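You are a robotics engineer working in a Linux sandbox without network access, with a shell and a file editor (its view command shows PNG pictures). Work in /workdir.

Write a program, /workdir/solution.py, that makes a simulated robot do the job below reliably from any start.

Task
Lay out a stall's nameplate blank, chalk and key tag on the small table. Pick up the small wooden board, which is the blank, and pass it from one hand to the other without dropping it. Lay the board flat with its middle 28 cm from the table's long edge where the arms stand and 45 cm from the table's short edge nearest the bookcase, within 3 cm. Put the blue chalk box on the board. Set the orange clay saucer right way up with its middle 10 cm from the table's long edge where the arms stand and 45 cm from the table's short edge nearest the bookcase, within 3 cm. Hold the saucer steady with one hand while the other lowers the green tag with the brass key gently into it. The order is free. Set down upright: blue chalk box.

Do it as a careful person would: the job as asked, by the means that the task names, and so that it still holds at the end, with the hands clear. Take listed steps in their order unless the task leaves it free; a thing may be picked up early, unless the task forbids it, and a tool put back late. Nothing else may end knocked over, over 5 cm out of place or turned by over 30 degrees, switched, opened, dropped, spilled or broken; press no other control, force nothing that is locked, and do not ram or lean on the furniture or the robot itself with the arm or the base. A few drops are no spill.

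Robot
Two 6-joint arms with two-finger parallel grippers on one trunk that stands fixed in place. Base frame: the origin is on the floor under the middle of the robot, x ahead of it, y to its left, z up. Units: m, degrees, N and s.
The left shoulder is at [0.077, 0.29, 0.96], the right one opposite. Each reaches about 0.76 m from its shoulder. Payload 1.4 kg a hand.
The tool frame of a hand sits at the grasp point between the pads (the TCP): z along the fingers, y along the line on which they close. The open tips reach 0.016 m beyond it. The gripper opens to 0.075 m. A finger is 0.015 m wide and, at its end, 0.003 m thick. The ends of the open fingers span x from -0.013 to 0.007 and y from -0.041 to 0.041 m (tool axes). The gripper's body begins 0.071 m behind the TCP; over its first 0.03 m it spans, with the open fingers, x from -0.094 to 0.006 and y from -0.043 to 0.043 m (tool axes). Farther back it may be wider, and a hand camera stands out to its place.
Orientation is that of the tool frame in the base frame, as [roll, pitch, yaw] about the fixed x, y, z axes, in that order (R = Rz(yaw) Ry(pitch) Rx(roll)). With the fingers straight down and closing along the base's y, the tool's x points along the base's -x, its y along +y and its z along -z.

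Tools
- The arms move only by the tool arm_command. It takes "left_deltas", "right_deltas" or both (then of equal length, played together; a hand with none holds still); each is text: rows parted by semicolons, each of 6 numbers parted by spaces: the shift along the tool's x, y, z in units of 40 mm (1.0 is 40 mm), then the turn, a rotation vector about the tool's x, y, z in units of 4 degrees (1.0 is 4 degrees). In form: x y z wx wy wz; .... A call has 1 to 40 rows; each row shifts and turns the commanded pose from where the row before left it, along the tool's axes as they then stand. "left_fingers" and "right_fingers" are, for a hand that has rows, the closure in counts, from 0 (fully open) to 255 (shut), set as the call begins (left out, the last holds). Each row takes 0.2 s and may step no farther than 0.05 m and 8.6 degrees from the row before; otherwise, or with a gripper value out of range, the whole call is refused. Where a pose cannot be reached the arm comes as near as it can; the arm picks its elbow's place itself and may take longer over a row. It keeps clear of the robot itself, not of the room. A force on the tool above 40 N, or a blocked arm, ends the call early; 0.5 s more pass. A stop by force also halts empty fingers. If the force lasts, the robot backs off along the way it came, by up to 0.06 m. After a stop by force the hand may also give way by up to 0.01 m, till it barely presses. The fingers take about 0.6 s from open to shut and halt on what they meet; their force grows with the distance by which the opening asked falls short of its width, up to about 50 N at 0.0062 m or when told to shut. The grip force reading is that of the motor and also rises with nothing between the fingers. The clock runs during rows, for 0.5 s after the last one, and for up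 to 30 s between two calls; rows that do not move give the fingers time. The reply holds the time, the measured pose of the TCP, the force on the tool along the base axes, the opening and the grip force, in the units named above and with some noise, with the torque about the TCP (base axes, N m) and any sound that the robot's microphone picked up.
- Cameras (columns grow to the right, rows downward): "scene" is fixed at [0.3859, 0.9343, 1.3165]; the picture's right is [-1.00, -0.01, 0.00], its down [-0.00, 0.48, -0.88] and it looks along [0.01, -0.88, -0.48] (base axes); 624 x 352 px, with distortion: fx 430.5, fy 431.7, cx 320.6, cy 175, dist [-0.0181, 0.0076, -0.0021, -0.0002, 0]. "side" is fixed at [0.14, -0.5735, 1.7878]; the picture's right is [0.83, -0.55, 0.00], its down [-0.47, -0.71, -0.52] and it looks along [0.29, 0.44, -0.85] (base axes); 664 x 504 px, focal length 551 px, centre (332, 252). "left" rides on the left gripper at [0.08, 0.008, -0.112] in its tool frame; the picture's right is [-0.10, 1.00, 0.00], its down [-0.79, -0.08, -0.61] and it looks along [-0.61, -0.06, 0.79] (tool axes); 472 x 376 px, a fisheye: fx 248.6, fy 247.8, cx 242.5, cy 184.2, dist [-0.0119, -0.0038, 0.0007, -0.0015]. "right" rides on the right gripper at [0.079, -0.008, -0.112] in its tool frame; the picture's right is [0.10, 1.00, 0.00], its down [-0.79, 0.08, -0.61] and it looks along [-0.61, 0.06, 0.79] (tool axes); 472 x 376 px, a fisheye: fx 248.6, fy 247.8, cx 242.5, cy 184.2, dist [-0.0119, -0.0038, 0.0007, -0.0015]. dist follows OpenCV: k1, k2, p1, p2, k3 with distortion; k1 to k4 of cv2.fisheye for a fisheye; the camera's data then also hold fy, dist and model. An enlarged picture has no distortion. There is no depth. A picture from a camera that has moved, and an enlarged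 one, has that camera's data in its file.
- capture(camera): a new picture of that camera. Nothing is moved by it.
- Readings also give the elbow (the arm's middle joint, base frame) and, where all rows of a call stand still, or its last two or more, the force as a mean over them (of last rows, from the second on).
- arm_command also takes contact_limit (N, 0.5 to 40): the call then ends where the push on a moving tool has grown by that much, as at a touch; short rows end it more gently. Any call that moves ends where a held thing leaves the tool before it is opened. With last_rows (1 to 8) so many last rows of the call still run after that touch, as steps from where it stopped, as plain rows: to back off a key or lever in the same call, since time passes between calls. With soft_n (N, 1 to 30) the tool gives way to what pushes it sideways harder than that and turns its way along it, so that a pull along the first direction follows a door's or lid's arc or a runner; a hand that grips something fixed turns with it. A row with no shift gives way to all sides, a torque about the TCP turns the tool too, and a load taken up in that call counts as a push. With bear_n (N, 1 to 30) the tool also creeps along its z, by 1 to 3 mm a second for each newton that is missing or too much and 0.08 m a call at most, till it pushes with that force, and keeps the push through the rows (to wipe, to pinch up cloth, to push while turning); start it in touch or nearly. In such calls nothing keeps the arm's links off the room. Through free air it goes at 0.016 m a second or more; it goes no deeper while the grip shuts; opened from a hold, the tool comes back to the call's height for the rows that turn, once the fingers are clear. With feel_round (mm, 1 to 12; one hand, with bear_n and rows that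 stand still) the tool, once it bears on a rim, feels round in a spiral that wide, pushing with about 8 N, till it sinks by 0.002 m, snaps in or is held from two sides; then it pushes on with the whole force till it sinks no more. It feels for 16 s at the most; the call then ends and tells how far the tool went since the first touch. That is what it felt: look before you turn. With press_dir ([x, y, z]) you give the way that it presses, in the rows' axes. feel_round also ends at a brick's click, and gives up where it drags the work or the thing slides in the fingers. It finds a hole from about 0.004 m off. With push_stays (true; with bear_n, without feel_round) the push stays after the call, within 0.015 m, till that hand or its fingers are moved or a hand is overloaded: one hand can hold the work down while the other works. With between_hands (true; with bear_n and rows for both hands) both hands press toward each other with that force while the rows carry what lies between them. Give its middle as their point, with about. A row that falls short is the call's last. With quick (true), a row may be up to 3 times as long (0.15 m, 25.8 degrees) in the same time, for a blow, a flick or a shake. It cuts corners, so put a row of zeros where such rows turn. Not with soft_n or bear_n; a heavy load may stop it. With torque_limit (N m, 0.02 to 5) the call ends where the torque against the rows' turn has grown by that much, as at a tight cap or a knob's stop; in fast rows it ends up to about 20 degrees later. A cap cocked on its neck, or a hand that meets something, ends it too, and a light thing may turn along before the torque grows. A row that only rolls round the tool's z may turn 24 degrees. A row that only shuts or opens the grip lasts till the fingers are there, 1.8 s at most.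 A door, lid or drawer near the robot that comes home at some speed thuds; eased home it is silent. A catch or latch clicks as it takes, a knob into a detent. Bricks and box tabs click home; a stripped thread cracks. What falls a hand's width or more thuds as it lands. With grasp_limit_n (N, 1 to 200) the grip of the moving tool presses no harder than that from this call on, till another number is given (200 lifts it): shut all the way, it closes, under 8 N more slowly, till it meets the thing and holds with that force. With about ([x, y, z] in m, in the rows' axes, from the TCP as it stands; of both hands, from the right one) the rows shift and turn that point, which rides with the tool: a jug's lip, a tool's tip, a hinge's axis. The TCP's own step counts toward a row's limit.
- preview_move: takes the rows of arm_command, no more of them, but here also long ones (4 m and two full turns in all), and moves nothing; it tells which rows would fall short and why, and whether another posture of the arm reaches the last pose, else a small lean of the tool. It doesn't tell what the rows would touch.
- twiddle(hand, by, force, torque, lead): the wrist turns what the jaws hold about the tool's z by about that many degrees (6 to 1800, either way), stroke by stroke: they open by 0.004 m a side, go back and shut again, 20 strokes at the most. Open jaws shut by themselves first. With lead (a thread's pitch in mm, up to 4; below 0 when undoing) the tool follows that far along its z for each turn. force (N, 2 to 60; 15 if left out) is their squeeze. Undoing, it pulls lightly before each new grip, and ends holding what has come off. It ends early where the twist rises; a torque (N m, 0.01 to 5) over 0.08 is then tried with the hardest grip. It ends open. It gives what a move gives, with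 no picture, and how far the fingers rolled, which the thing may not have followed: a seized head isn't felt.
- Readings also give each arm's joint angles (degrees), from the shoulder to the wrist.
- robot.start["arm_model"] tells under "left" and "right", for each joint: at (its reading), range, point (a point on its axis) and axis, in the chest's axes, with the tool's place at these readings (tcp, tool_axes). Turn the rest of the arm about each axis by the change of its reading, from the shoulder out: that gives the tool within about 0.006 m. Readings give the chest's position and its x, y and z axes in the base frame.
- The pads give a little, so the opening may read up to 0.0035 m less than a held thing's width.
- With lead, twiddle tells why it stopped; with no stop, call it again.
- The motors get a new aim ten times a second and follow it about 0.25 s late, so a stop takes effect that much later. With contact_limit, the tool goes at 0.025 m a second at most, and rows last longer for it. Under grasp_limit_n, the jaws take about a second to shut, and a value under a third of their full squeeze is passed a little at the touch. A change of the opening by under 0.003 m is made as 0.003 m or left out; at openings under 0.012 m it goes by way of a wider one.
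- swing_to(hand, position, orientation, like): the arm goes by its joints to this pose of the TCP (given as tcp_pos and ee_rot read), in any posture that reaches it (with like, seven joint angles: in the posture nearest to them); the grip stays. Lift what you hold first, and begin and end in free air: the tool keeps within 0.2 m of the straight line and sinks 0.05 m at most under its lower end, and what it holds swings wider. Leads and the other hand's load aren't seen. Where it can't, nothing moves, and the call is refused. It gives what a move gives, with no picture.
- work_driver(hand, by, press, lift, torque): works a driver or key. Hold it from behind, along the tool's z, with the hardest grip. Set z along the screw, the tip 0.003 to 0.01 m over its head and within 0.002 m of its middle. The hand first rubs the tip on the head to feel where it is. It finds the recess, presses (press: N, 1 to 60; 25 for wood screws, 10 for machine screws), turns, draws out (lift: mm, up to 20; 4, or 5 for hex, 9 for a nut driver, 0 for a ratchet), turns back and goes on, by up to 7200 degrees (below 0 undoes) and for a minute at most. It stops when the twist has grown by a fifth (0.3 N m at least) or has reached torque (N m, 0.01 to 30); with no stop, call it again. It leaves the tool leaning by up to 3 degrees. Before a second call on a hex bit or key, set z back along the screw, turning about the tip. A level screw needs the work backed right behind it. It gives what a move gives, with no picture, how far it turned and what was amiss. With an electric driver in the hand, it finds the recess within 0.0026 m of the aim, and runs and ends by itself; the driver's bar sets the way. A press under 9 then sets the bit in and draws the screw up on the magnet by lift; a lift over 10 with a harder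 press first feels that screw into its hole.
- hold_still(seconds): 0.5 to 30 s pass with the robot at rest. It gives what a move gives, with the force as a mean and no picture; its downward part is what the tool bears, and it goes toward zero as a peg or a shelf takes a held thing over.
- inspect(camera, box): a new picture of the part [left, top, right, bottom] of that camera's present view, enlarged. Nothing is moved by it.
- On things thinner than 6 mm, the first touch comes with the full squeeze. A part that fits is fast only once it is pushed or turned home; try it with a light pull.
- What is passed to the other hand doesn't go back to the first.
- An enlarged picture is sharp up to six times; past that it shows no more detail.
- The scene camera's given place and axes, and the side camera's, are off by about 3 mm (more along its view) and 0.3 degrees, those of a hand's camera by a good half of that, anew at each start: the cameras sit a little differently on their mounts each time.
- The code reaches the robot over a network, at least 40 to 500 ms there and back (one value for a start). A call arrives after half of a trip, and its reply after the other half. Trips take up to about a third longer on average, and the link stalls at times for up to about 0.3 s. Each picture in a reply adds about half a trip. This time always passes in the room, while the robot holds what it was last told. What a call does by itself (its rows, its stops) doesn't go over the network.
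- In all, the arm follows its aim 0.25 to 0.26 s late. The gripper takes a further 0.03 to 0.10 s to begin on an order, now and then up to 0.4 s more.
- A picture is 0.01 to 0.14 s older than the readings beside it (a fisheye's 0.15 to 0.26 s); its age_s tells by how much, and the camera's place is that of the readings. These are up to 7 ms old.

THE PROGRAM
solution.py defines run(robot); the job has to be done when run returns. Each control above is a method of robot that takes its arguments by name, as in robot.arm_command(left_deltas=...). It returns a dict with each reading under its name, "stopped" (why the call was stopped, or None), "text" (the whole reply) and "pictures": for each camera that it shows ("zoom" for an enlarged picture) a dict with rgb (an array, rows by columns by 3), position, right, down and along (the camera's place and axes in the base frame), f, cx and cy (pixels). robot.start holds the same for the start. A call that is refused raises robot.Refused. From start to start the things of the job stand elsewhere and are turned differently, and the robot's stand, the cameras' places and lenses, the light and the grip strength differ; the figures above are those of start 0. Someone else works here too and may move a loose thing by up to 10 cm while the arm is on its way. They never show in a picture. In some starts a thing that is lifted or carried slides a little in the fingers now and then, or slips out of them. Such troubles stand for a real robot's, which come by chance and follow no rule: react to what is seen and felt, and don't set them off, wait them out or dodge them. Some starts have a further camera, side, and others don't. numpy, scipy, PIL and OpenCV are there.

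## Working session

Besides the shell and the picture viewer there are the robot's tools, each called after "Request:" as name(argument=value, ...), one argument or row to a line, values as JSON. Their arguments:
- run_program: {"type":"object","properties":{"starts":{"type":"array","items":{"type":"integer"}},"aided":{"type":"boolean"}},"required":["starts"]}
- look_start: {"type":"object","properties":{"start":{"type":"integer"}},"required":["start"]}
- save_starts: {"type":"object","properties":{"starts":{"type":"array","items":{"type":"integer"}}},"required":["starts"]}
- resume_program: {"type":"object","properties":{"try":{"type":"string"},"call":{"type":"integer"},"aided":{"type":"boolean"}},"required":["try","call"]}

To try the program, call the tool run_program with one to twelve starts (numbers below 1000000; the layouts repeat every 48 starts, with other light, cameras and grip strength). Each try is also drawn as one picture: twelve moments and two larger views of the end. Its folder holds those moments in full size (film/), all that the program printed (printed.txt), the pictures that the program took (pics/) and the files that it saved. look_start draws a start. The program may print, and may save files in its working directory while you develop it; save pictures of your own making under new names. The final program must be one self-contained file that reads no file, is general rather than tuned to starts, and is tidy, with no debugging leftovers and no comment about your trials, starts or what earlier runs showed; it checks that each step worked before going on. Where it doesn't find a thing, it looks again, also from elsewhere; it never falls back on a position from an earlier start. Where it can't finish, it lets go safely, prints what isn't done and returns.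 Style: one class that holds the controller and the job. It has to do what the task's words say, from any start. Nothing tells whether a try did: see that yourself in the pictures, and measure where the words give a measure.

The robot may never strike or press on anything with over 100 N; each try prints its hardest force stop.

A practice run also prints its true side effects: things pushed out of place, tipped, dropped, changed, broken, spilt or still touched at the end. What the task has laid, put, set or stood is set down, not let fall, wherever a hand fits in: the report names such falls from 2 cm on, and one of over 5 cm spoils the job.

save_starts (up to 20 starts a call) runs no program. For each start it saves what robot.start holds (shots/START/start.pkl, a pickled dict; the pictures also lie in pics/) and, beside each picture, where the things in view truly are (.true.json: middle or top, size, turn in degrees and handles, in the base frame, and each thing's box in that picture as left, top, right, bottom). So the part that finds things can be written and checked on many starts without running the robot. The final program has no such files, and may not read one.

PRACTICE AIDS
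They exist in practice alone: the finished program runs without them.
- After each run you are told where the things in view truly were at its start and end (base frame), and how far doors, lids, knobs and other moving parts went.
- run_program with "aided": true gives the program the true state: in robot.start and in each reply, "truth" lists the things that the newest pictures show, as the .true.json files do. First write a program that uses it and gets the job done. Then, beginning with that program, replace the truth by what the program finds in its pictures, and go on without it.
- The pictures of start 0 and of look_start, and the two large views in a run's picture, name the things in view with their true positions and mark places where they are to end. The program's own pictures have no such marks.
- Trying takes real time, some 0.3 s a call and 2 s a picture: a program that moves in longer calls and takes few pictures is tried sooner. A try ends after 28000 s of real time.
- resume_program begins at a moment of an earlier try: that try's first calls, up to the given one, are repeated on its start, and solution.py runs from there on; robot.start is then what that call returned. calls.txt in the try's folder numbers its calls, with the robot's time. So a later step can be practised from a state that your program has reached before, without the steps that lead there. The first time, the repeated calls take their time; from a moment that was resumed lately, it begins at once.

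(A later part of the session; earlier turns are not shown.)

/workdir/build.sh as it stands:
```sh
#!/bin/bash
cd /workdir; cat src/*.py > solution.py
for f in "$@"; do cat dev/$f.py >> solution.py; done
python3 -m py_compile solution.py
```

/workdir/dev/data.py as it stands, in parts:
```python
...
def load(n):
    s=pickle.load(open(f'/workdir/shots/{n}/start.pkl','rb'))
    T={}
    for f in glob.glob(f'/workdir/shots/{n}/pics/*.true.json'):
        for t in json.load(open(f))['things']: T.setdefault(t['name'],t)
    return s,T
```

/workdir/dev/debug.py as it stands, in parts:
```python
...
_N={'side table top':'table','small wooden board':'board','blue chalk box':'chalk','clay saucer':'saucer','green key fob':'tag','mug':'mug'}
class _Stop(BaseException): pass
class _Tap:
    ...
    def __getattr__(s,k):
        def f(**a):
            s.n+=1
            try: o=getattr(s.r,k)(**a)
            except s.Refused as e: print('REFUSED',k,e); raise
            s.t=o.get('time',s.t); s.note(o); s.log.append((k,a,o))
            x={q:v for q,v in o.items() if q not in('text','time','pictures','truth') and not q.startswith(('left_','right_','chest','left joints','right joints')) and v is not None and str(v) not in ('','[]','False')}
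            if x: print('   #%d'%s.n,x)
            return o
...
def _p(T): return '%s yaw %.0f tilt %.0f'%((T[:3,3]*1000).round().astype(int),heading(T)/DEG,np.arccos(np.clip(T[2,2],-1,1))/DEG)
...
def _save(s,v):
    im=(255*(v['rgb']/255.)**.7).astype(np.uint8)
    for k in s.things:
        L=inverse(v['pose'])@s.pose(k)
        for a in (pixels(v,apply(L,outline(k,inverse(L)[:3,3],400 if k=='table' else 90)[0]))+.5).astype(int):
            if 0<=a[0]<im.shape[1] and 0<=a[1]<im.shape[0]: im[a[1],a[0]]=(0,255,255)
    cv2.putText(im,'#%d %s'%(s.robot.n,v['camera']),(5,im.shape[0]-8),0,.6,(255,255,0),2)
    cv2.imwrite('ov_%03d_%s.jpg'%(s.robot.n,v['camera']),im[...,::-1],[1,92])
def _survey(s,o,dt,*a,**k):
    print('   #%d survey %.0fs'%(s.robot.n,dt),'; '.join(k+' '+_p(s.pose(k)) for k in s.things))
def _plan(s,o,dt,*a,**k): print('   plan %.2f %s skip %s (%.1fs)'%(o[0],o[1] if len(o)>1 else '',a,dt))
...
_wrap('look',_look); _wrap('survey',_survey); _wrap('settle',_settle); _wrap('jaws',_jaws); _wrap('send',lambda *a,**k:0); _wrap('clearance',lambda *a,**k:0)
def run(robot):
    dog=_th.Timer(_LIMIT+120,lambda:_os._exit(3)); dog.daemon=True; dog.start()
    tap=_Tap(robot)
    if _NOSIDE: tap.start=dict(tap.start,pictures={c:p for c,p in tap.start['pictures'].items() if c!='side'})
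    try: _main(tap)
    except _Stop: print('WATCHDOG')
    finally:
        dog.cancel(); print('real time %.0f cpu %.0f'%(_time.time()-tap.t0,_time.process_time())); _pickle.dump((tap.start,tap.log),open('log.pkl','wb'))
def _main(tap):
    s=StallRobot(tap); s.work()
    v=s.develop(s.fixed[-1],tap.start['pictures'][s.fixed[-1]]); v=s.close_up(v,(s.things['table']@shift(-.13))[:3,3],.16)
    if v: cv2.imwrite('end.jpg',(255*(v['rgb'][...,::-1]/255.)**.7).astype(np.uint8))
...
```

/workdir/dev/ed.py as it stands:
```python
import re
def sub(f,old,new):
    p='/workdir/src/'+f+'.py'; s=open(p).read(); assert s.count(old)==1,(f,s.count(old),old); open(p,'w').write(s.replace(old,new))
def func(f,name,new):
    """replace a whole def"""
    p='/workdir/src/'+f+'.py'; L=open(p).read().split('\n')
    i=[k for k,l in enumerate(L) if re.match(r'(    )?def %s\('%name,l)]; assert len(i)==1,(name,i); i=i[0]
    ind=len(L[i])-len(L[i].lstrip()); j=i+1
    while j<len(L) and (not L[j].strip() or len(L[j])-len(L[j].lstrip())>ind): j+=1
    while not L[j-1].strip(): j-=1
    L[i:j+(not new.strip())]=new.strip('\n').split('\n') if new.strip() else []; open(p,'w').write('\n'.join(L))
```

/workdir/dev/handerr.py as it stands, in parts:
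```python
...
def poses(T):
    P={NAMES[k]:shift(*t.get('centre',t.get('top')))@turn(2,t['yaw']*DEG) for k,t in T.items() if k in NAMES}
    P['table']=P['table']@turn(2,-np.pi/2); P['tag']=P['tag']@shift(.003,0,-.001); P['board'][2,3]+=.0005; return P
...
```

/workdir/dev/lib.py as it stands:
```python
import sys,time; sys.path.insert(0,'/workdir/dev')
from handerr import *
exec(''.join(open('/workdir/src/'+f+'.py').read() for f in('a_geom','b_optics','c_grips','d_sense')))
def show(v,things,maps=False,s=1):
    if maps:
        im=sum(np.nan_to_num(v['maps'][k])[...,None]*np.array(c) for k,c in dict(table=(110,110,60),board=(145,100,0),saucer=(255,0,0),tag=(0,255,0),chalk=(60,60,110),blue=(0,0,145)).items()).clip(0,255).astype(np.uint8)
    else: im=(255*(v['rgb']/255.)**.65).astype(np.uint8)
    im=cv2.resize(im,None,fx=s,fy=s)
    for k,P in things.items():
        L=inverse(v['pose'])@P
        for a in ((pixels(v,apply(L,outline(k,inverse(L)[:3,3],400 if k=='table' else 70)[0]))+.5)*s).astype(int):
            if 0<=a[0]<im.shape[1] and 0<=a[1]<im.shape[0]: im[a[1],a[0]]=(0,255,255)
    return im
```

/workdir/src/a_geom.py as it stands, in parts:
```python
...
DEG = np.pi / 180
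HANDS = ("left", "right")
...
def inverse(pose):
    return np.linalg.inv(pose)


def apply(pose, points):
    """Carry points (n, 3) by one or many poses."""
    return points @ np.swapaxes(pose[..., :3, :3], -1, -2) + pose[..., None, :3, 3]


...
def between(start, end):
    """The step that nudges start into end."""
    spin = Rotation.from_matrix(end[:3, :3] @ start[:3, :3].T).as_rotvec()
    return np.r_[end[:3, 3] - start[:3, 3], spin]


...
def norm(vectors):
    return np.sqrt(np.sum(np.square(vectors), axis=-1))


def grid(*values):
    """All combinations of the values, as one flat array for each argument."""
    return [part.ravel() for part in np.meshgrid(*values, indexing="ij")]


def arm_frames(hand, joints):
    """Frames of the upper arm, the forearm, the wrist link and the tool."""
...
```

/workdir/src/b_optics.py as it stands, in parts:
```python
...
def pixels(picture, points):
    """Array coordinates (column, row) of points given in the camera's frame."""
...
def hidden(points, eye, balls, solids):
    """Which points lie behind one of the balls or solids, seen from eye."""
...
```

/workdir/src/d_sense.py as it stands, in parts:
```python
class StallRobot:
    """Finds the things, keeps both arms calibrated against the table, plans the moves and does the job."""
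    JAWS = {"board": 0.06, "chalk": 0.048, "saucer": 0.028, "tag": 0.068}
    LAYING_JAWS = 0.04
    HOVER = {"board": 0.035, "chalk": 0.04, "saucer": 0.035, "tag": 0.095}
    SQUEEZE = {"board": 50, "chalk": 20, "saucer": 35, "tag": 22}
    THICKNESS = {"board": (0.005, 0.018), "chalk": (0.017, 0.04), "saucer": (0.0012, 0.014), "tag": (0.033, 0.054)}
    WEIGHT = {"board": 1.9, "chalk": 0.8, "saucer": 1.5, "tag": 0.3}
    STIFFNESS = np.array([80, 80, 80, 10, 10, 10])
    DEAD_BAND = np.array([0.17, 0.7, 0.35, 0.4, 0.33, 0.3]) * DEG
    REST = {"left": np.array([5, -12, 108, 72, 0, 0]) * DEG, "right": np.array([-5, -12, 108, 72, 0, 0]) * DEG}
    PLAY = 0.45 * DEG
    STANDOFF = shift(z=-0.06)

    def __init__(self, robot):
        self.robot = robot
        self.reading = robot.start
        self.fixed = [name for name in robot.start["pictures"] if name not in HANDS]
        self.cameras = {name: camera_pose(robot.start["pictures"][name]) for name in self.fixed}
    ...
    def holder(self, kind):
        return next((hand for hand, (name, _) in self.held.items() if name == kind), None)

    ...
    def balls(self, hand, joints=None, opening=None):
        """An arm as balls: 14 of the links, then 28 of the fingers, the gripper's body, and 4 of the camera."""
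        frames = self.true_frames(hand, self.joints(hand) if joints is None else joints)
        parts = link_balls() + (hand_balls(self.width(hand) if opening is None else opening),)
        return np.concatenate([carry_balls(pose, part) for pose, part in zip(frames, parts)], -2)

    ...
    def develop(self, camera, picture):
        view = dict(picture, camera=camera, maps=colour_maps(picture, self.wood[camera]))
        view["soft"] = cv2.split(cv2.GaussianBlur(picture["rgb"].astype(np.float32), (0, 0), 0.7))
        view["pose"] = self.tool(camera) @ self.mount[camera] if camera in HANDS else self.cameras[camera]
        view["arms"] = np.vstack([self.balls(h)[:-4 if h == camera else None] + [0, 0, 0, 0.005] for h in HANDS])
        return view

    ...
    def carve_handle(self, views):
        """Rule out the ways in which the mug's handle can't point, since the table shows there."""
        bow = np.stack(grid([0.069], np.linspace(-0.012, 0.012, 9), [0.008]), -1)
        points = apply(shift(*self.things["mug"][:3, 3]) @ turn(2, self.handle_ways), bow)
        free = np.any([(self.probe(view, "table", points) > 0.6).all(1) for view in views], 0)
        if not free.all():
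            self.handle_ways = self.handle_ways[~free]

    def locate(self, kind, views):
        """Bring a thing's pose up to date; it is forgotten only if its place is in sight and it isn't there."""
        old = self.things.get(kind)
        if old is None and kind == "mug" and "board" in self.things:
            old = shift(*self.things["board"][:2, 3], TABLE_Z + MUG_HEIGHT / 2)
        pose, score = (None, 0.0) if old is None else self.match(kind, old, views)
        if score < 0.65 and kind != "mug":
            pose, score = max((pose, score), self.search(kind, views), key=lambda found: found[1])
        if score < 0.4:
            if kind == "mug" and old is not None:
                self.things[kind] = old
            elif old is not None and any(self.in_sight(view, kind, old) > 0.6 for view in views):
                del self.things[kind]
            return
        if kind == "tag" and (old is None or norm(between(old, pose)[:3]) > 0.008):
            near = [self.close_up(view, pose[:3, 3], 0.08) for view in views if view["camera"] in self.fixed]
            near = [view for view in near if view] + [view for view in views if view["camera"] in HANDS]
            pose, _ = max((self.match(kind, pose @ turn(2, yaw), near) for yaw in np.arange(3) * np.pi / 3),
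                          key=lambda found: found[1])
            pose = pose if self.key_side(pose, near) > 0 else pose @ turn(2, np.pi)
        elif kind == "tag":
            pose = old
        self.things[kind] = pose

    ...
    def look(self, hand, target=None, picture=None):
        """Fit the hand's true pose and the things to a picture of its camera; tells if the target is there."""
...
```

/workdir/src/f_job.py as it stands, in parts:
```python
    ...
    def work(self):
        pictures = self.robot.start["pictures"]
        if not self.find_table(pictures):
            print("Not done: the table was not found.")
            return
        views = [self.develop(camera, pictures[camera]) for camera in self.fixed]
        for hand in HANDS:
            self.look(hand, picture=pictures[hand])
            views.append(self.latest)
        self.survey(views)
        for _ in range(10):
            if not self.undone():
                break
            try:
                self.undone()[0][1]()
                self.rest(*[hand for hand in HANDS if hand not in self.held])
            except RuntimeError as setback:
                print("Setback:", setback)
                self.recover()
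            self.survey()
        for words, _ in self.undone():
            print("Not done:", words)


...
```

View /workdir/dev/m.png

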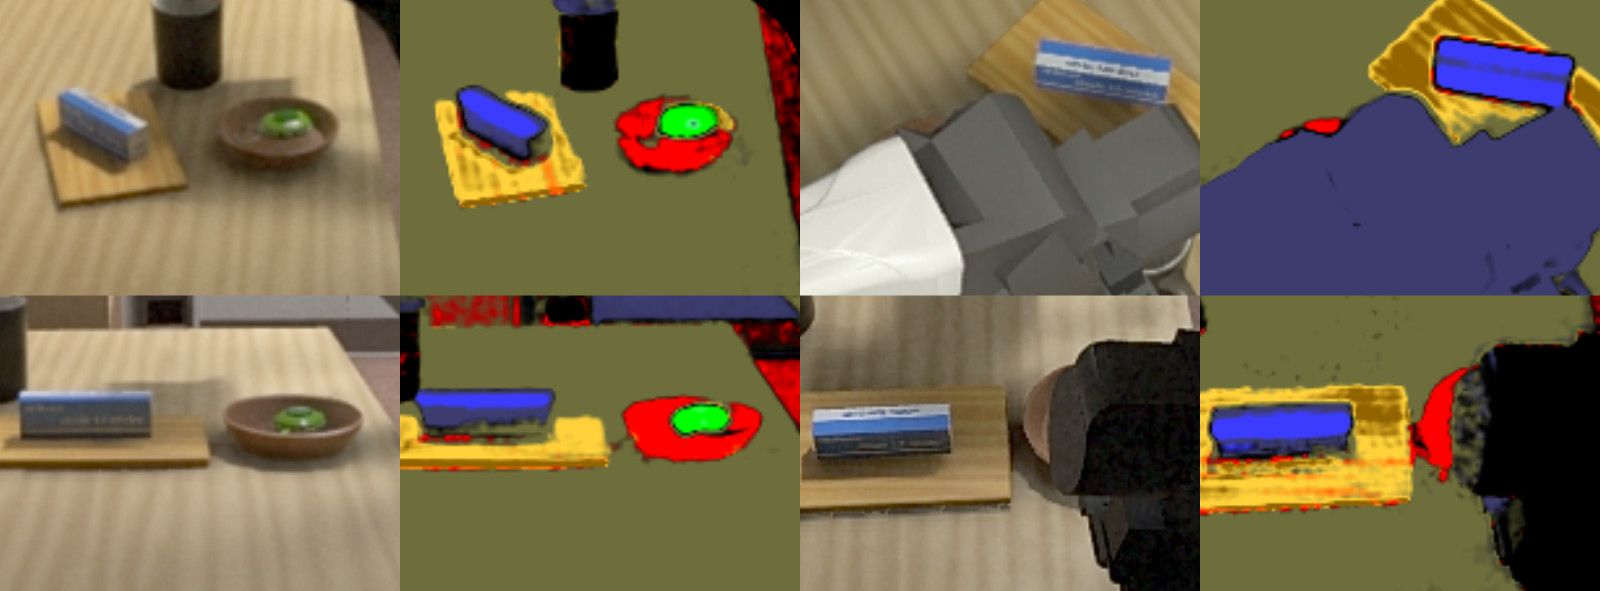

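```bash
cd /workdir/dev; export OMP_NUM_THREADS=1; cat > /tmp/t2.py <<'E'
import sys; sys.path.insert(0,'/workdir/dev')
from lib import *
np.set_printoptions(precision=2)
C={'scene':[],'side':[]}; B=[]
for n in range(0,60):
    S,T=load(n)
    for c in C: C[c].append(S['pictures'][c]['position'])
    if n%5==0:
        class R: start=S
        b=StallRobot(R); b.things={'table':poses(T)['table']}; B.append((b,S))
for c in C: print(c,np.percentile(C[c],[0,10,50,90,100],axis=0))
top=np.stack(grid(np.linspace(-.29,.15,12),np.linspace(-.33,.33,16),[0.01]),-1)
for h,s in(('left',1),('right',-1)):
  for yaw in (0,15,30,45):
    for sh,el in ((-12,108),(-20,100),(0,95)):
      for roll in (0,30,55):
        q=np.array([s*yaw,sh,el,min(80,168-sh-el),0,s*roll])*DEG; o=[]
        for b,S in B:
            P=apply(b.things['table'],top); bl=b.balls(h,q); cam=arm_frames(h,q)[3]@b.mount[h]; px=pixels(S['pictures'][h],apply(inverse(cam),P))
            o.append([hidden(P,b.cameras[c][:3,3],bl,[]).mean() for c in C]+[((px>0).all(1)&(px<[472,376]).all(1)&(norm(px-[240,186])<245)&~hidden(P,cam[:3,3],bl[:-4],[])).mean()])
        if roll==0: print(); print(h,yaw,sh,el,arm_frames(h,q)[3][:3,3],end=' ')
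        print(roll,np.mean(o,0),end=' ')
E
python3 /tmp/t2.py
```

```text
scene [[-0.18 -0.59  1.07]
 [-0.04  0.89  1.09]
 [ 0.38  0.97  1.23]
 [ 0.7   1.31  1.35]
 [ 0.8   1.58  1.6 ]]
side [[-0.05 -1.37  1.42]
 [ 0.32 -0.91  1.53]
 [ 0.61 -0.68  1.7 ]
 [ 0.77  0.81  2.02]
 [ 1.08  1.4   2.07]]

left 0 -12 108 [0.28 0.3  1.01] 0 [0.   0.02 0.9 ] 30 [0.01 0.02 0.78] 55 [0.01 0.01 0.76] 
left 0 -20 100 [0.26 0.3  1.07] 0 [0.   0.01 0.93] 30 [0.   0.01 0.87] 55 [0.   0.01 0.83] 
left 0 0 95 [0.34 0.3  1.02] 0 [0.01 0.02 0.88] 30 [0.01 0.02 0.81] 55 [0.01 0.02 0.77] 
left 15 -12 108 [0.27 0.36 1.01] 0 [0.   0.02 0.74] 30 [0.01 0.02 0.85] 55 [0.01 0.02 0.68] 
left 15 -20 100 [0.25 0.35 1.07] 0 [0.   0.01 0.78] 30 [0.   0.02 0.92] 55 [0.   0.01 0.74] 
left 15 0 95 [0.33 0.37 1.02] 0 [0.02 0.02 0.66] 30 [0.02 0.02 0.87] 55 [0.02 0.02 0.69] 
left 30 -12 108 [0.25 0.41 1.01] 0 [0.01 0.03 0.51] 30 [0.   0.03 0.79] 55 [0.01 0.03 0.73] 
left 30 -20 100 [0.23 0.4  1.07] 0 [0.   0.02 0.51] 30 [0.   0.02 0.82] 55 [0.   0.02 0.76] 
left 30 0 95 [0.3  0.44 1.02] 0 [0.02 0.03 0.43] 30 [0.02 0.03 0.74] 55 [0.03 0.03 0.76] 
left 45 -12 108 [0.22 0.46 1.01] 0 [0.   0.03 0.31] 30 [0.   0.03 0.59] 55 [0.   0.03 0.76] 
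left 45 -20 100 [0.2  0.44 1.07] 0 [0.   0.02 0.31] 30 [0.   0.02 0.6 ] 55 [0.   0.02 0.79] 
left 45 0 95 [0.26 0.5  1.02] 0 [0.01 0.04 0.24] 30 [0.01 0.04 0.52] 55 [0.01 0.04 0.74] 
right 0 -12 108 [ 0.28 -0.3   1.01] 0 [0.   0.04 0.87] 30 [0.   0.04 0.78] 55 [0.   0.05 0.77] 
right 0 -20 100 [ 0.26 -0.3   1.07] 0 [0.   0.04 0.92] 30 [0.   0.04 0.88] 55 [0.   0.04 0.85] 
right 0 0 95 [ 0.34 -0.3   1.02] 0 [0.   0.08 0.85] 30 [0.   0.08 0.82] 55 [0.   0.08 0.8 ] 
right 15 -12 108 [ 0.27 -0.36  1.01] 0 [0.   0.04 0.68] 30 [0.   0.04 0.81] 55 [0.   0.04 0.69] 
right 15 -20 100 [ 0.25 -0.35  1.07] 0 [0.   0.03 0.73] 30 [0.   0.03 0.89] 55 [0.   0.03 0.75] 
right 15 0 95 [ 0.33 -0.37  1.02] 0 [0.   0.06 0.61] 30 [0.   0.07 0.83] 55 [0.   0.07 0.71] 
right 30 -12 108 [ 0.25 -0.41  1.01] 0 [0.   0.02 0.46] 30 [0.   0.02 0.72] 55 [0.   0.02 0.71] 
right 30 -20 100 [ 0.23 -0.4   1.07] 0 [0.   0.02 0.48] 30 [0.   0.02 0.76] 55 [0.   0.02 0.74] 
right 30 0 95 [ 0.3  -0.44  1.02] 0 [0.   0.03 0.39] 30 [0.   0.03 0.66] 55 [0.   0.03 0.73] 
right 45 -12 108 [ 0.22 -0.46  1.01] 0 [0.   0.   0.28] 30 [0.  0.  0.5] 55 [0.  0.  0.7] 
right 45 -20 100 [ 0.2  -0.44  1.07] 0 [0.   0.01 0.29] 30 [0.   0.01 0.51] 55 [0.   0.01 0.73] 
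right 45 0 95 [ 0.26 -0.5   1.02] 0 [0.   0.01 0.23] 30 [0.   0.01 0.44] 55 [0.   0.01 0.67] 
```

```bash
cd /workdir/dev; export OMP_NUM_THREADS=1 OPENBLAS_NUM_THREADS=1; python3 - <<'E'
from ed import *
sub('d_sense','np.array([5, -12, 108, 72, 0, 0]) * DEG, "right": np.array([-5, -12, 108, 72, 0, 0])','np.array([15, -13, 106, 73, 0, 28]) * DEG, "right": np.array([-15, -13, 106, 73, 0, -28])')
func('d_sense','survey','''
    def survey(self, pictures=None):
        """Find all loose things anew, with the fixed cameras and those of the free hands."""
        views = []
        for camera in self.fixed + [hand for hand in HANDS if hand not in self.held]:
            picture = (pictures or self.robot.capture(camera=camera)["pictures"])[camera]
            if camera in HANDS:
                self.look(camera, picture=picture)
            views.append(self.develop(camera, picture))
        for kind in ("board", "mug", "saucer", "chalk", "tag"):
            if not self.holder(kind):
                self.locate(kind, views)
        if "mug" in self.things:
            self.carve_handle(views)
        return views
''')
sub('d_sense','''        elif kind == "tag":
            pose = old
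''','''        elif kind == "tag" or (kind == "mug" and kind in self.things and norm(between(old, pose)[:3]) < 0.012):
            pose = old
''')
sub('f_job','''        views = [self.develop(camera, pictures[camera]) for camera in self.fixed]
        for hand in HANDS:
            self.look(hand, picture=pictures[hand])
            views.append(self.latest)
        self.survey(views)
''','''        self.survey(pictures)
''')
p='debug.py'; s=open(p).read()
s=s.replace("class _Stop(BaseException): pass","""import builtins as _b
_LOG=None
def print(*a,**k):
    t=' '.join(str(x) for x in a)
    if _LOG: _LOG.write(t+'\\n'); _LOG.flush()
    if not _LOG or t.startswith(('Setback','Not done','REFUSED','WATCH','real time','EVENT')): _b.print(t[:230] if _LOG else t)
class _Stop(BaseException): pass""")
s=s.replace("if q not in('text','time','pictures','truth') and not q.startswith((","if q not in('text','time','pictures','truth','stops so far') and not q.startswith(('stopped in',")
s=s.replace("print('   #%d'%s.n,x)","print('EVENT #%d'%s.n,x)")
s=s.replace("def run(robot):\n","def run(robot):\n    global _LOG; _LOG=open('log.txt','w')\n")
s=s.replace("""'; '.join(k+' '+_p(s.pose(k)) for k in s.things))""","""'; '.join(k+' '+_p(s.pose(k))+_er(s,k) for k in s.things),'handle',len(s.handle_ways))
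    for v in o or []: _save(s,v)
def _er(s,k):
    t=s.robot.truth.get(k)
    return ' e%.0f'%(1000*norm(s.pose(k)[:3,3]-t.get('centre',t.get('top')))) if t else ''""")
s=s.replace("cv2.imwrite('ov_%03d_%s.jpg'","if _LOG: cv2.imwrite('ov_%03d_%s.jpg'")
s=s.replace("""    v=s.develop(s.fixed[-1],tap.start['pictures'][s.fixed[-1]]); v=""","""    v=s.develop('scene',tap.start['pictures']['scene']); v=""")
open(p,'w').write(s)
E
cd ..; ./build.sh debug; cd dev; (timeout 500 python3 mock.py "[19,43,22]" q > /tmp/m1.txt &) ; timeout 500 python3 mock.py "[33,41,0]" q > /tmp/m2.txt; sleep 12; cat /tmp/m1.txt /tmp/m2.txt; df -h /workdir | tail -1
```

```text
33 calls 133 239s cpu 7 1.11l 0.75l 0.38r 0.20l 2.37l 
41 calls 134 247s cpu 7 1.11l 0.75l 0.38r 0.51l 2.90l 
0 calls 135 242s cpu 6 2.46l 0.97l 0.44r 0.00l 0.38l 
/dev/vda        252G  1.9G   80G   3% /
```

```bash
sleep 20; cat /tmp/m1.txt
```

```text
19 calls 132 237s cpu 8 3.52l 1.83l 3.90l 0.01l 0.56l 
43 calls 207 385s cpu 15 2.85l 1.37l infs infs infs infs PARK-saucer infs infs infs infs PARK-tag infs infs infs infs PARK-saucer infs infs infs infs PARK-saucer infs infs inf ['Not done: the chalk box does not stand on the board', 'Not done: the saucer is not in its place', 'Not done: the tag is not in the saucer']
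22 calls 135 240s cpu 14 3.39l 2.01l 1.48r 0.00l 1.05l 
```

Request:
run_program(
  starts=[1,2,3,5,6,8,9,10,11,12,13,15],
  aided=true,
)

```text
start 1: the program crashed; ended at 102 s after 52 calls; force stops 0; side effects: none; picture: runs/009_start1/film.png
truly, at the start (base frame, m): small wooden board middle [0.586, -0.21, 0.84], turned -180.0 degrees; side table top top [0.57, -0.05, 0.74], turned 90.0 degrees; blue chalk box middle [0.397, -0.332, 0.758], turned -92.0 degrees; clay saucer middle [0.69, 0.144, 0.754], turned -79.0 degrees; green key fob middle [0.468, 0.13, 0.748], turned 162.0 degrees; key ring middle [0.504, 0.118, 0.743], turned to 1.9 degrees (shut -100.0, open 100.0); brass key middle [0.523, 0.127, 0.742], turned to 1.1 degrees (shut -125.0, open 45.0)
truly, at the end (base frame, m): small wooden board middle [0.519, -0.094, 0.745], turned 67.0 degrees; side table top top [0.57, -0.05, 0.74], turned 90.0 degrees; blue chalk box middle [0.397, -0.332, 0.758], turned -92.0 degrees; clay saucer middle [0.69, 0.144, 0.754], turned -79.0 degrees; green key fob middle [0.468, 0.13, 0.748], turned 162.0 degrees; mug middle [0.586, -0.228, 0.787], turned -90.0 degrees; key ring middle [0.504, 0.118, 0.743], turned to 1.9 degrees (shut -100.0, open 100.0)
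truly, parts that move: key ring turns from -100 (shut) to 100 (open) degrees: 1.9 at the start, 1.9 to 1.9 on the way, 1.9 at the end; brass key turns from -125 (shut) to 45 (open) degrees: 1.1 at the start, 1.1 to 1.1 on the way, 1.1 at the end
Setback: a pose is out of the right arm's reach
real time 202 cpu 22
Traceback (most recent call last):
  File "solution.py", line 1349, in run
    try: _main(tap)
         ~~~~~^^^^^
  File "solution.py", line 1354, in _main
    s=StallRobot(tap); s.work()
                       ~~~~~~^^
  File "solution.py", line 1261, in work
    self.undone()[0][1]()
    ~~~~~~~~~~~~~~~~~~~^^
  File "solution.py", line 1309, in g
    o=f(s,*a,**k)
  File "solution.py", line 1160, in lay_board
    self.look(hand, "board")
    ~~~~~~~~~^^^^^^^^^^^^^^^
  File "solution.py", line 1309, in g
    o=f(s,*a,**k)
  File "solution.py", line 720, in look
    joints = self.joints(hand)
  File "solution.py", line 419, in joints
    return arm_joints(hand, self.read_tool(hand))
                            ~~~~~~~~~~~~~~^^^^^^
  File "solution.py", line 415, in read_tool
    axes = Rotation.from_euler("xyz", self.reading[hand + "_ee_rot"], degrees=True).as_matrix()
                                                   ~~~~~^~~~~~~~~~~
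TypeError: unsupported operand type(s) for +: 'NoneType' and 'str'

start 2: the program ran to its end; ended at 267 s after 138 calls; force stops 0; side effects: none; picture: runs/009_start2/film.png
truly, at the start (base frame, m): small wooden board middle [0.574, -0.11, 0.84], turned -180.0 degrees; side table top top [0.57, 0.05, 0.74], turned 90.0 degrees; blue chalk box middle [0.349, 0.019, 0.758], turned -142.0 degrees; clay saucer middle [0.705, 0.28, 0.754], turned 79.0 degrees; green key fob middle [0.415, 0.313, 0.748], turned -98.0 degrees; key ring middle [0.42, 0.351, 0.743], turned to 1.9 degrees (shut -100.0, open 100.0); brass key middle [0.408, 0.368, 0.742], turned to 1.1 degrees (shut -125.0, open 45.0)
truly, at the end (base frame, m): small wooden board middle [0.538, 0.045, 0.745], turned 3.0 degrees; side table top top [0.57, 0.05, 0.74], turned 90.0 degrees; blue chalk box middle [0.537, 0.045, 0.769], turned -178.0 degrees; clay saucer middle [0.362, 0.047, 0.754], turned -11.0 degrees; green key fob middle [0.381, 0.044, 0.754], turned -1.0 degrees; brass key middle [0.341, 0.065, 0.748], turned to -125.0 degrees (shut -125.0, open 45.0); key ring middle [0.343, 0.045, 0.748], turned to 2.3 degrees (shut -100.0, open 100.0)
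truly, parts that move: key ring turns from -100 (shut) to 100 (open) degrees: 1.9 at the start, -85.2 to 2.3 on the way, 2.3 at the end; brass key turns from -125 (shut) to 45 (open) degrees: 1.1 at the start, -125 to 2.2 on the way, -125 at the end
real time 542 cpu 41

start 3: the program ran to its end; ended at 237 s after 134 calls; force stops 0; side effects: none; picture: runs/009_start3/film.png
truly, at the start (base frame, m): small wooden board middle [0.509, -0.21, 0.84], turned -180.0 degrees; side table top top [0.52, -0.05, 0.74], turned 90.0 degrees; blue chalk box middle [0.334, -0.313, 0.758], turned 10.0 degrees; clay saucer middle [0.543, 0.151, 0.754], turned 16.0 degrees; green key fob middle [0.413, 0.153, 0.748], turned 127.0 degrees; key ring middle [0.436, 0.122, 0.743], turned to 1.9 degrees (shut -100.0, open 100.0); brass key middle [0.456, 0.118, 0.742], turned to 1.1 degrees (shut -125.0, open 45.0); mug middle [0.509, -0.228, 0.787], turned -90.0 degrees
truly, at the end (base frame, m): small wooden board middle [0.488, -0.056, 0.745], turned 91.0 degrees; side table top top [0.52, -0.05, 0.74], turned 90.0 degrees; blue chalk box middle [0.487, -0.059, 0.769], turned 106.0 degrees; clay saucer middle [0.312, -0.053, 0.754], turned -12.0 degrees; green key fob middle [0.316, -0.044, 0.763], turned 111.0 degrees; mug middle [0.509, -0.228, 0.787], turned -90.0 degrees; brass key middle [0.305, -0.078, 0.753], turned to -109.1 degrees (shut -125.0, open 45.0); key ring middle [0.324, -0.071, 0.758], turned to -93.9 degrees (shut -100.0, open 100.0)
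truly, parts that move: key ring turns from -100 (shut) to 100 (open) degrees: 1.9 at the start, -100.1 to 1.9 on the way, -93.9 at the end; brass key turns from -125 (shut) to 45 (open) degrees: 1.1 at the start, -116.1 to 2.1 on the way, -109.1 at the end
real time 522 cpu 47

start 5: the program crashed; ended at 141 s after 61 calls; force stops 0; side effects: none; picture: runs/009_start5/film.png
truly, at the start (base frame, m): small wooden board middle [0.619, -0.16, 0.84], turned -180.0 degrees; side table top top [0.62, 0.0, 0.74], turned 90.0 degrees; blue chalk box middle [0.396, -0.266, 0.758], turned 166.0 degrees; clay saucer middle [0.613, 0.163, 0.754], turned 93.0 degrees; green key fob middle [0.495, 0.155, 0.748], turned -155.0 degrees; key ring middle [0.529, 0.171, 0.743], turned to 1.9 degrees (shut -100.0, open 100.0); brass key middle [0.537, 0.19, 0.742], turned to 1.1 degrees (shut -125.0, open 45.0)
truly, at the end (base frame, m): small wooden board middle [0.573, 0.018, 0.745], turned -8.0 degrees; side table top top [0.62, 0.0, 0.74], turned 90.0 degrees; blue chalk box middle [0.396, -0.266, 0.758], turned 166.0 degrees; clay saucer middle [0.613, 0.163, 0.754], turned 93.0 degrees; green key fob middle [0.495, 0.155, 0.748], turned -155.0 degrees; brass key middle [0.537, 0.19, 0.742], turned to 1.1 degrees (shut -125.0, open 45.0); key ring middle [0.529, 0.171, 0.743], turned to 1.9 degrees (shut -100.0, open 100.0)
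truly, parts that move: key ring turns from -100 (shut) to 100 (open) degrees: 1.9 at the start, 1.9 to 1.9 on the way, 1.9 at the end; brass key turns from -125 (shut) to 45 (open) degrees: 1.1 at the start, 1.1 to 1.1 on the way, 1.1 at the end
Setback: the board is not where it was
real time 260 cpu 21
Traceback (most recent call last):
  File "solution.py", line 1349, in run
    try: _main(tap)
         ~~~~~^^^^^
  File "solution.py", line 1354, in _main
    s=StallRobot(tap); s.work()
                       ~~~~~~^^
  File "solution.py", line 1261, in work
    self.undone()[0][1]()
    ~~~~~~~~~~~~~~~~~~~^^
  File "solution.py", line 1309, in g
    o=f(s,*a,**k)
  File "solution.py", line 1160, in lay_board
    self.look(hand, "board")
    ~~~~~~~~~^^^^^^^^^^^^^^^
  File "solution.py", line 1309, in g
    o=f(s,*a,**k)
  File "solution.py", line 720, in look
    joints = self.joints(hand)
  File "solution.py", line 419, in joints
    return arm_joints(hand, self.read_tool(hand))
                            ~~~~~~~~~~~~~~^^^^^^
  File "solution.py", line 415, in read_tool
    axes = Rotation.from_euler("xyz", self.reading[hand + "_ee_rot"], degrees=True).as_matrix()
                                                   ~~~~~^~~~~~~~~~~
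TypeError: unsupported operand type(s) for +: 'NoneType' and 'str'

start 6: the program ran to its end; ended at 268 s after 137 calls; force stops 0; side effects: none; picture: runs/009_start6/film.png
truly, at the start (base frame, m): small wooden board middle [0.491, -0.16, 0.84], turned -180.0 degrees; side table top top [0.62, 0.0, 0.74], turned 90.0 degrees; blue chalk box middle [0.344, -0.049, 0.758], turned 67.0 degrees; clay saucer middle [0.509, 0.229, 0.754], turned 85.0 degrees; green key fob middle [0.389, 0.17, 0.748], turned 147.0 degrees; key ring middle [0.421, 0.149, 0.743], turned to 1.9 degrees (shut -100.0, open 100.0); brass key middle [0.441, 0.152, 0.742], turned to 1.1 degrees (shut -125.0, open 45.0); mug middle [0.491, -0.178, 0.787], turned -90.0 degrees
truly, at the end (base frame, m): small wooden board middle [0.578, 0.002, 0.745], turned 92.0 degrees; side table top top [0.62, 0.0, 0.74], turned 90.0 degrees; blue chalk box middle [0.58, 0.003, 0.769], turned 123.0 degrees; clay saucer middle [0.418, -0.004, 0.754], turned 61.0 degrees; green key fob middle [0.431, 0.008, 0.753], turned 63.0 degrees; mug middle [0.491, -0.178, 0.787], turned -90.0 degrees
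truly, parts that move: key ring turns from -100 (shut) to 100 (open) degrees: 1.9 at the start, -83.4 to 5.9 on the way, 2 at the end; brass key turns from -125 (shut) to 45 (open) degrees: 1.1 at the start, -125 to 1.6 on the way, -125 at the end
EVENT #120 {'left hand out of reach, approached as far as the arm can': 'row 6 (row 6: the arm would meet the other arm; short by 0.005 m and 0.0 degrees)'}
real time 547 cpu 42

start 8: the program ran to its end; ended at 79 s after 67 calls; force stops 0; side effects: board is still touched; picture: runs/009_start8/film.png
truly, at the start (base frame, m): small wooden board middle [0.542, -0.11, 0.84], turned -180.0 degrees; side table top top [0.52, 0.05, 0.74], turned 90.0 degrees; blue chalk box middle [0.314, 0.009, 0.758], turned 151.0 degrees; clay saucer middle [0.621, 0.233, 0.754], turned 80.0 degrees; green key fob middle [0.408, 0.243, 0.748], turned 143.0 degrees; brass key middle [0.459, 0.222, 0.742], turned to 1.1 degrees (shut -125.0, open 45.0); mug middle [0.542, -0.128, 0.787], turned -90.0 degrees
truly, at the end (base frame, m): small wooden board middle [0.488, 0.121, 0.942], turned -159.0 degrees; side table top top [0.52, 0.05, 0.74], turned 90.0 degrees; blue chalk box middle [0.314, 0.009, 0.758], turned 151.0 degrees; clay saucer middle [0.621, 0.233, 0.754], turned 80.0 degrees; green key fob middle [0.408, 0.243, 0.748], turned 143.0 degrees; mug middle [0.542, -0.128, 0.787], turned -90.0 degrees; key ring middle [0.438, 0.22, 0.743], turned to 1.9 degrees (shut -100.0, open 100.0); brass key middle [0.459, 0.222, 0.742], turned to 1.1 degrees (shut -125.0, open 45.0)
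truly, parts that move: brass key turns from -125 (shut) to 45 (open) degrees: 1.1 at the start, 1.1 to 1.1 on the way, 1.1 at the end; key ring turns from -100 (shut) to 100 (open) degrees: 1.9 at the start, 1.9 to 1.9 on the way, 1.9 at the end
Setback: found no way to lay the board down
Setback: found no way to lay the board down
Setback: found no way to lay the board down
Setback: found no way to lay the board down
Setback: found no way to lay the board down
Setback: found no way to lay the board down
Setback: found no way to lay the board down
Setback: found no way to lay the board down
Setback: found no way to lay the board down
Not done: the board is not in its place
Not done: the chalk box does not stand on the board
Not done: the saucer is not in its place
Not done: the tag is not in the saucer
real time 209 cpu 28

start 9: the program ran to its end; ended at 250 s after 132 calls; force stops 0; side effects: none; picture: runs/009_start9/film.png
truly, at the start (base frame, m): small wooden board middle [0.629, 0.332, 0.84], turned -135.0 degrees; side table top top [0.438, 0.368, 0.74], turned 135.0 degrees; blue chalk box middle [0.421, 0.137, 0.758], turned -54.0 degrees; clay saucer middle [0.525, 0.519, 0.754], turned 151.0 degrees; green key fob middle [0.232, 0.341, 0.748], turned 54.0 degrees; key ring middle [0.209, 0.31, 0.743], turned to 1.9 degrees (shut -100.0, open 100.0); brass key middle [0.211, 0.29, 0.742], turned to 1.1 degrees (shut -125.0, open 45.0)
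truly, at the end (base frame, m): small wooden board middle [0.417, 0.343, 0.745], turned -134.0 degrees; side table top top [0.438, 0.368, 0.74], turned 135.0 degrees; blue chalk box middle [0.413, 0.338, 0.769], turned 46.0 degrees; clay saucer middle [0.29, 0.22, 0.754], turned -46.0 degrees; green key fob middle [0.292, 0.236, 0.753], turned 107.0 degrees; key ring middle [0.304, 0.199, 0.748], turned to 2.0 degrees (shut -100.0, open 100.0); brass key middle [0.285, 0.19, 0.747], turned to -125.0 degrees (shut -125.0, open 45.0); mug middle [0.641, 0.319, 0.787], turned -45.0 degrees
truly, parts that move: key ring turns from -100 (shut) to 100 (open) degrees: 1.9 at the start, -83.7 to 2 on the way, 2 at the end; brass key turns from -125 (shut) to 45 (open) degrees: 1.1 at the start, -125 to 1.6 on the way, -125 at the end
real time 520 cpu 42

start 10: the program ran to its end; ended at 327 s after 163 calls; force stops 0; side effects: none; picture: runs/009_start10/film.png
truly, at the start (base frame, m): small wooden board middle [0.617, -0.21, 0.84], turned -180.0 degrees; side table top top [0.62, -0.05, 0.74], turned 90.0 degrees; blue chalk box middle [0.372, -0.299, 0.758], turned -65.0 degrees; clay saucer middle [0.645, 0.224, 0.754], turned -79.0 degrees; green key fob middle [0.414, 0.093, 0.748], turned 142.0 degrees; key ring middle [0.444, 0.069, 0.743], turned to 1.9 degrees (shut -100.0, open 100.0); brass key middle [0.464, 0.071, 0.742], turned to 1.1 degrees (shut -125.0, open 45.0)
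truly, at the end (base frame, m): small wooden board middle [0.588, -0.045, 0.745], turned -178.0 degrees; side table top top [0.62, -0.05, 0.74], turned 90.0 degrees; blue chalk box middle [0.584, -0.046, 0.769], turned 2.0 degrees; clay saucer middle [0.407, -0.049, 0.754], turned -64.0 degrees; green key fob middle [0.411, -0.032, 0.753], turned 94.0 degrees; brass key middle [0.394, -0.074, 0.747], turned to -125.0 degrees (shut -125.0, open 45.0); key ring middle [0.414, -0.07, 0.748], turned to 2.0 degrees (shut -100.0, open 100.0); mug middle [0.617, -0.228, 0.787], turned -90.0 degrees
truly, parts that move: key ring turns from -100 (shut) to 100 (open) degrees: 1.9 at the start, -83.8 to 23.2 on the way, 2 at the end; brass key turns from -125 (shut) to 45 (open) degrees: 1.1 at the start, -125 to 2.1 on the way, -125 at the end
Setback: the saucer is not where it was
Setback: the tag is not where it was
real time 643 cpu 56

start 11: the program ran to its end; ended at 328 s after 142 calls; force stops 0; side effects: none; picture: runs/009_start11/film.png
truly, at the start (base frame, m): small wooden board middle [0.573, -0.21, 0.84], turned -180.0 degrees; side table top top [0.52, -0.05, 0.74], turned 90.0 degrees; blue chalk box middle [0.287, -0.137, 0.758], turned -14.0 degrees; clay saucer middle [0.721, 0.066, 0.754], turned 75.0 degrees; green key fob middle [0.296, 0.109, 0.748], turned 144.0 degrees; key ring middle [0.327, 0.086, 0.743], turned to 1.9 degrees (shut -100.0, open 100.0); brass key middle [0.347, 0.089, 0.742], turned to 1.1 degrees (shut -125.0, open 45.0); mug middle [0.573, -0.228, 0.787], turned -90.0 degrees
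truly, at the end (base frame, m): small wooden board middle [0.481, -0.039, 0.745], turned 61.0 degrees; side table top top [0.52, -0.05, 0.74], turned 90.0 degrees; blue chalk box middle [0.47, -0.065, 0.769], turned 91.0 degrees; clay saucer middle [0.311, -0.059, 0.754], turned -39.0 degrees; green key fob middle [0.308, -0.075, 0.753], turned -126.0 degrees; mug middle [0.573, -0.228, 0.787], turned -90.0 degrees; key ring middle [0.331, -0.044, 0.748], turned to 2.0 degrees (shut -100.0, open 100.0); brass key middle [0.315, -0.031, 0.747], turned to 45.0 degrees (shut -125.0, open 45.0)
truly, parts that move: key ring turns from -100 (shut) to 100 (open) degrees: 1.9 at the start, -85.9 to 2 on the way, 2 at the end; brass key turns from -125 (shut) to 45 (open) degrees: 1.1 at the start, -41.2 to 45 on the way, 45 at the end
Setback: the chalk is not where it was
real time 618 cpu 43

start 12: the program ran to its end; ended at 408 s after 247 calls; force stops 0; side effects: none; picture: runs/009_start12/film.png
truly, at the start (base frame, m): small wooden board middle [0.608, -0.16, 0.84], turned -180.0 degrees; side table top top [0.52, 0.0, 0.74], turned 90.0 degrees; blue chalk box middle [0.346, -0.117, 0.758], turned 105.0 degrees; clay saucer middle [0.676, 0.093, 0.754], turned -97.0 degrees; green key fob middle [0.448, 0.266, 0.748], turned -113.0 degrees; key ring middle [0.463, 0.301, 0.743], turned to 1.9 degrees (shut -100.0, open 100.0); brass key middle [0.456, 0.321, 0.742], turned to 1.1 degrees (shut -125.0, open 45.0)
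truly, at the end (base frame, m): small wooden board middle [0.478, -0.001, 0.745], turned 78.0 degrees; side table top top [0.52, 0.0, 0.74], turned 90.0 degrees; blue chalk box middle [0.483, 0.013, 0.769], turned 79.0 degrees; clay saucer middle [0.331, 0.004, 0.754], turned 151.0 degrees; green key fob middle [0.448, 0.266, 0.748], turned -113.0 degrees; brass key middle [0.456, 0.321, 0.742], turned to 1.1 degrees (shut -125.0, open 45.0); key ring middle [0.463, 0.301, 0.743], turned to 1.9 degrees (shut -100.0, open 100.0)
truly, parts that move: key ring turns from -100 (shut) to 100 (open) degrees: 1.9 at the start, 1.9 to 1.9 on the way, 1.9 at the end; brass key turns from -125 (shut) to 45 (open) degrees: 1.1 at the start, 1.1 to 1.1 on the way, 1.1 at the end
Setback: the tag is not where it was
Setback: the tag is not where it was
Setback: the tag is not where it was
Setback: the tag is not where it was
Setback: the tag is not where it was
Not done: the saucer is not in its place
Not done: the tag is not in the saucer
real time 813 cpu 72

start 13: the program ran to its end; ended at 228 s after 126 calls; force stops 0; side effects: none; picture: runs/009_start13/film.png
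truly, at the start (base frame, m): small wooden board middle [0.455, -0.16, 0.84], turned -180.0 degrees; side table top top [0.57, 0.0, 0.74], turned 90.0 degrees; blue chalk box middle [0.279, -0.247, 0.758], turned 95.0 degrees; clay saucer middle [0.432, 0.223, 0.754], turned -173.0 degrees; green key fob middle [0.279, 0.227, 0.748], turned -5.0 degrees; brass key middle [0.253, 0.229, 0.712], turned to -42.9 degrees (shut -125.0, open 45.0); mug middle [0.455, -0.178, 0.787], turned -90.0 degrees
truly, at the end (base frame, m): small wooden board middle [0.532, 0.003, 0.745], turned 95.0 degrees; side table top top [0.57, 0.0, 0.74], turned 90.0 degrees; blue chalk box middle [0.537, -0.003, 0.769], turned 94.0 degrees; clay saucer middle [0.365, 0.001, 0.754], turned 175.0 degrees; green key fob middle [0.374, 0.005, 0.763], turned 45.0 degrees; mug middle [0.455, -0.178, 0.787], turned -90.0 degrees
truly, parts that move: brass key turns from -125 (shut) to 45 (open) degrees: -42.9 at the start, -116.2 to -41.8 on the way, -109.1 at the end; key ring turns from -100 (shut) to 100 (open) degrees: -84.6 at the start, -100 to -69.9 on the way, -99.9 at the end
real time 483 cpu 44

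start 15: the program ran to its end; ended at 337 s after 165 calls; force stops 0; side effects: none; picture: runs/009_start15/film.png
truly, at the start (base frame, m): small wooden board middle [0.627, 0.33, 0.84], turned -135.0 degrees; side table top top [0.438, 0.368, 0.74], turned 135.0 degrees; blue chalk box middle [0.516, 0.255, 0.758], turned -125.0 degrees; clay saucer middle [0.51, 0.556, 0.754], turned 121.0 degrees; green key fob middle [0.306, 0.402, 0.748], turned 178.0 degrees; key ring middle [0.344, 0.401, 0.743], turned to 1.9 degrees (shut -100.0, open 100.0); brass key middle [0.36, 0.414, 0.742], turned to 1.1 degrees (shut -125.0, open 45.0); mug middle [0.64, 0.318, 0.787], turned -45.0 degrees
truly, at the end (base frame, m): small wooden board middle [0.409, 0.353, 0.745], turned -135.0 degrees; side table top top [0.438, 0.368, 0.74], turned 135.0 degrees; blue chalk box middle [0.408, 0.353, 0.769], turned -135.0 degrees; clay saucer middle [0.29, 0.216, 0.754], turned -169.0 degrees; green key fob middle [0.3, 0.204, 0.754], turned -73.0 degrees; key ring middle [0.289, 0.24, 0.748], turned to 1.4 degrees (shut -100.0, open 100.0); brass key middle [0.269, 0.236, 0.746], turned to 45.0 degrees (shut -125.0, open 45.0); mug middle [0.64, 0.318, 0.787], turned -45.0 degrees
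truly, parts that move: key ring turns from -100 (shut) to 100 (open) degrees: 1.9 at the start, -89.3 to 2.1 on the way, 1.4 at the end; brass key turns from -125 (shut) to 45 (open) degrees: 1.1 at the start, -106.8 to 45 on the way, 45 at the end
real time 660 cpu 50
```

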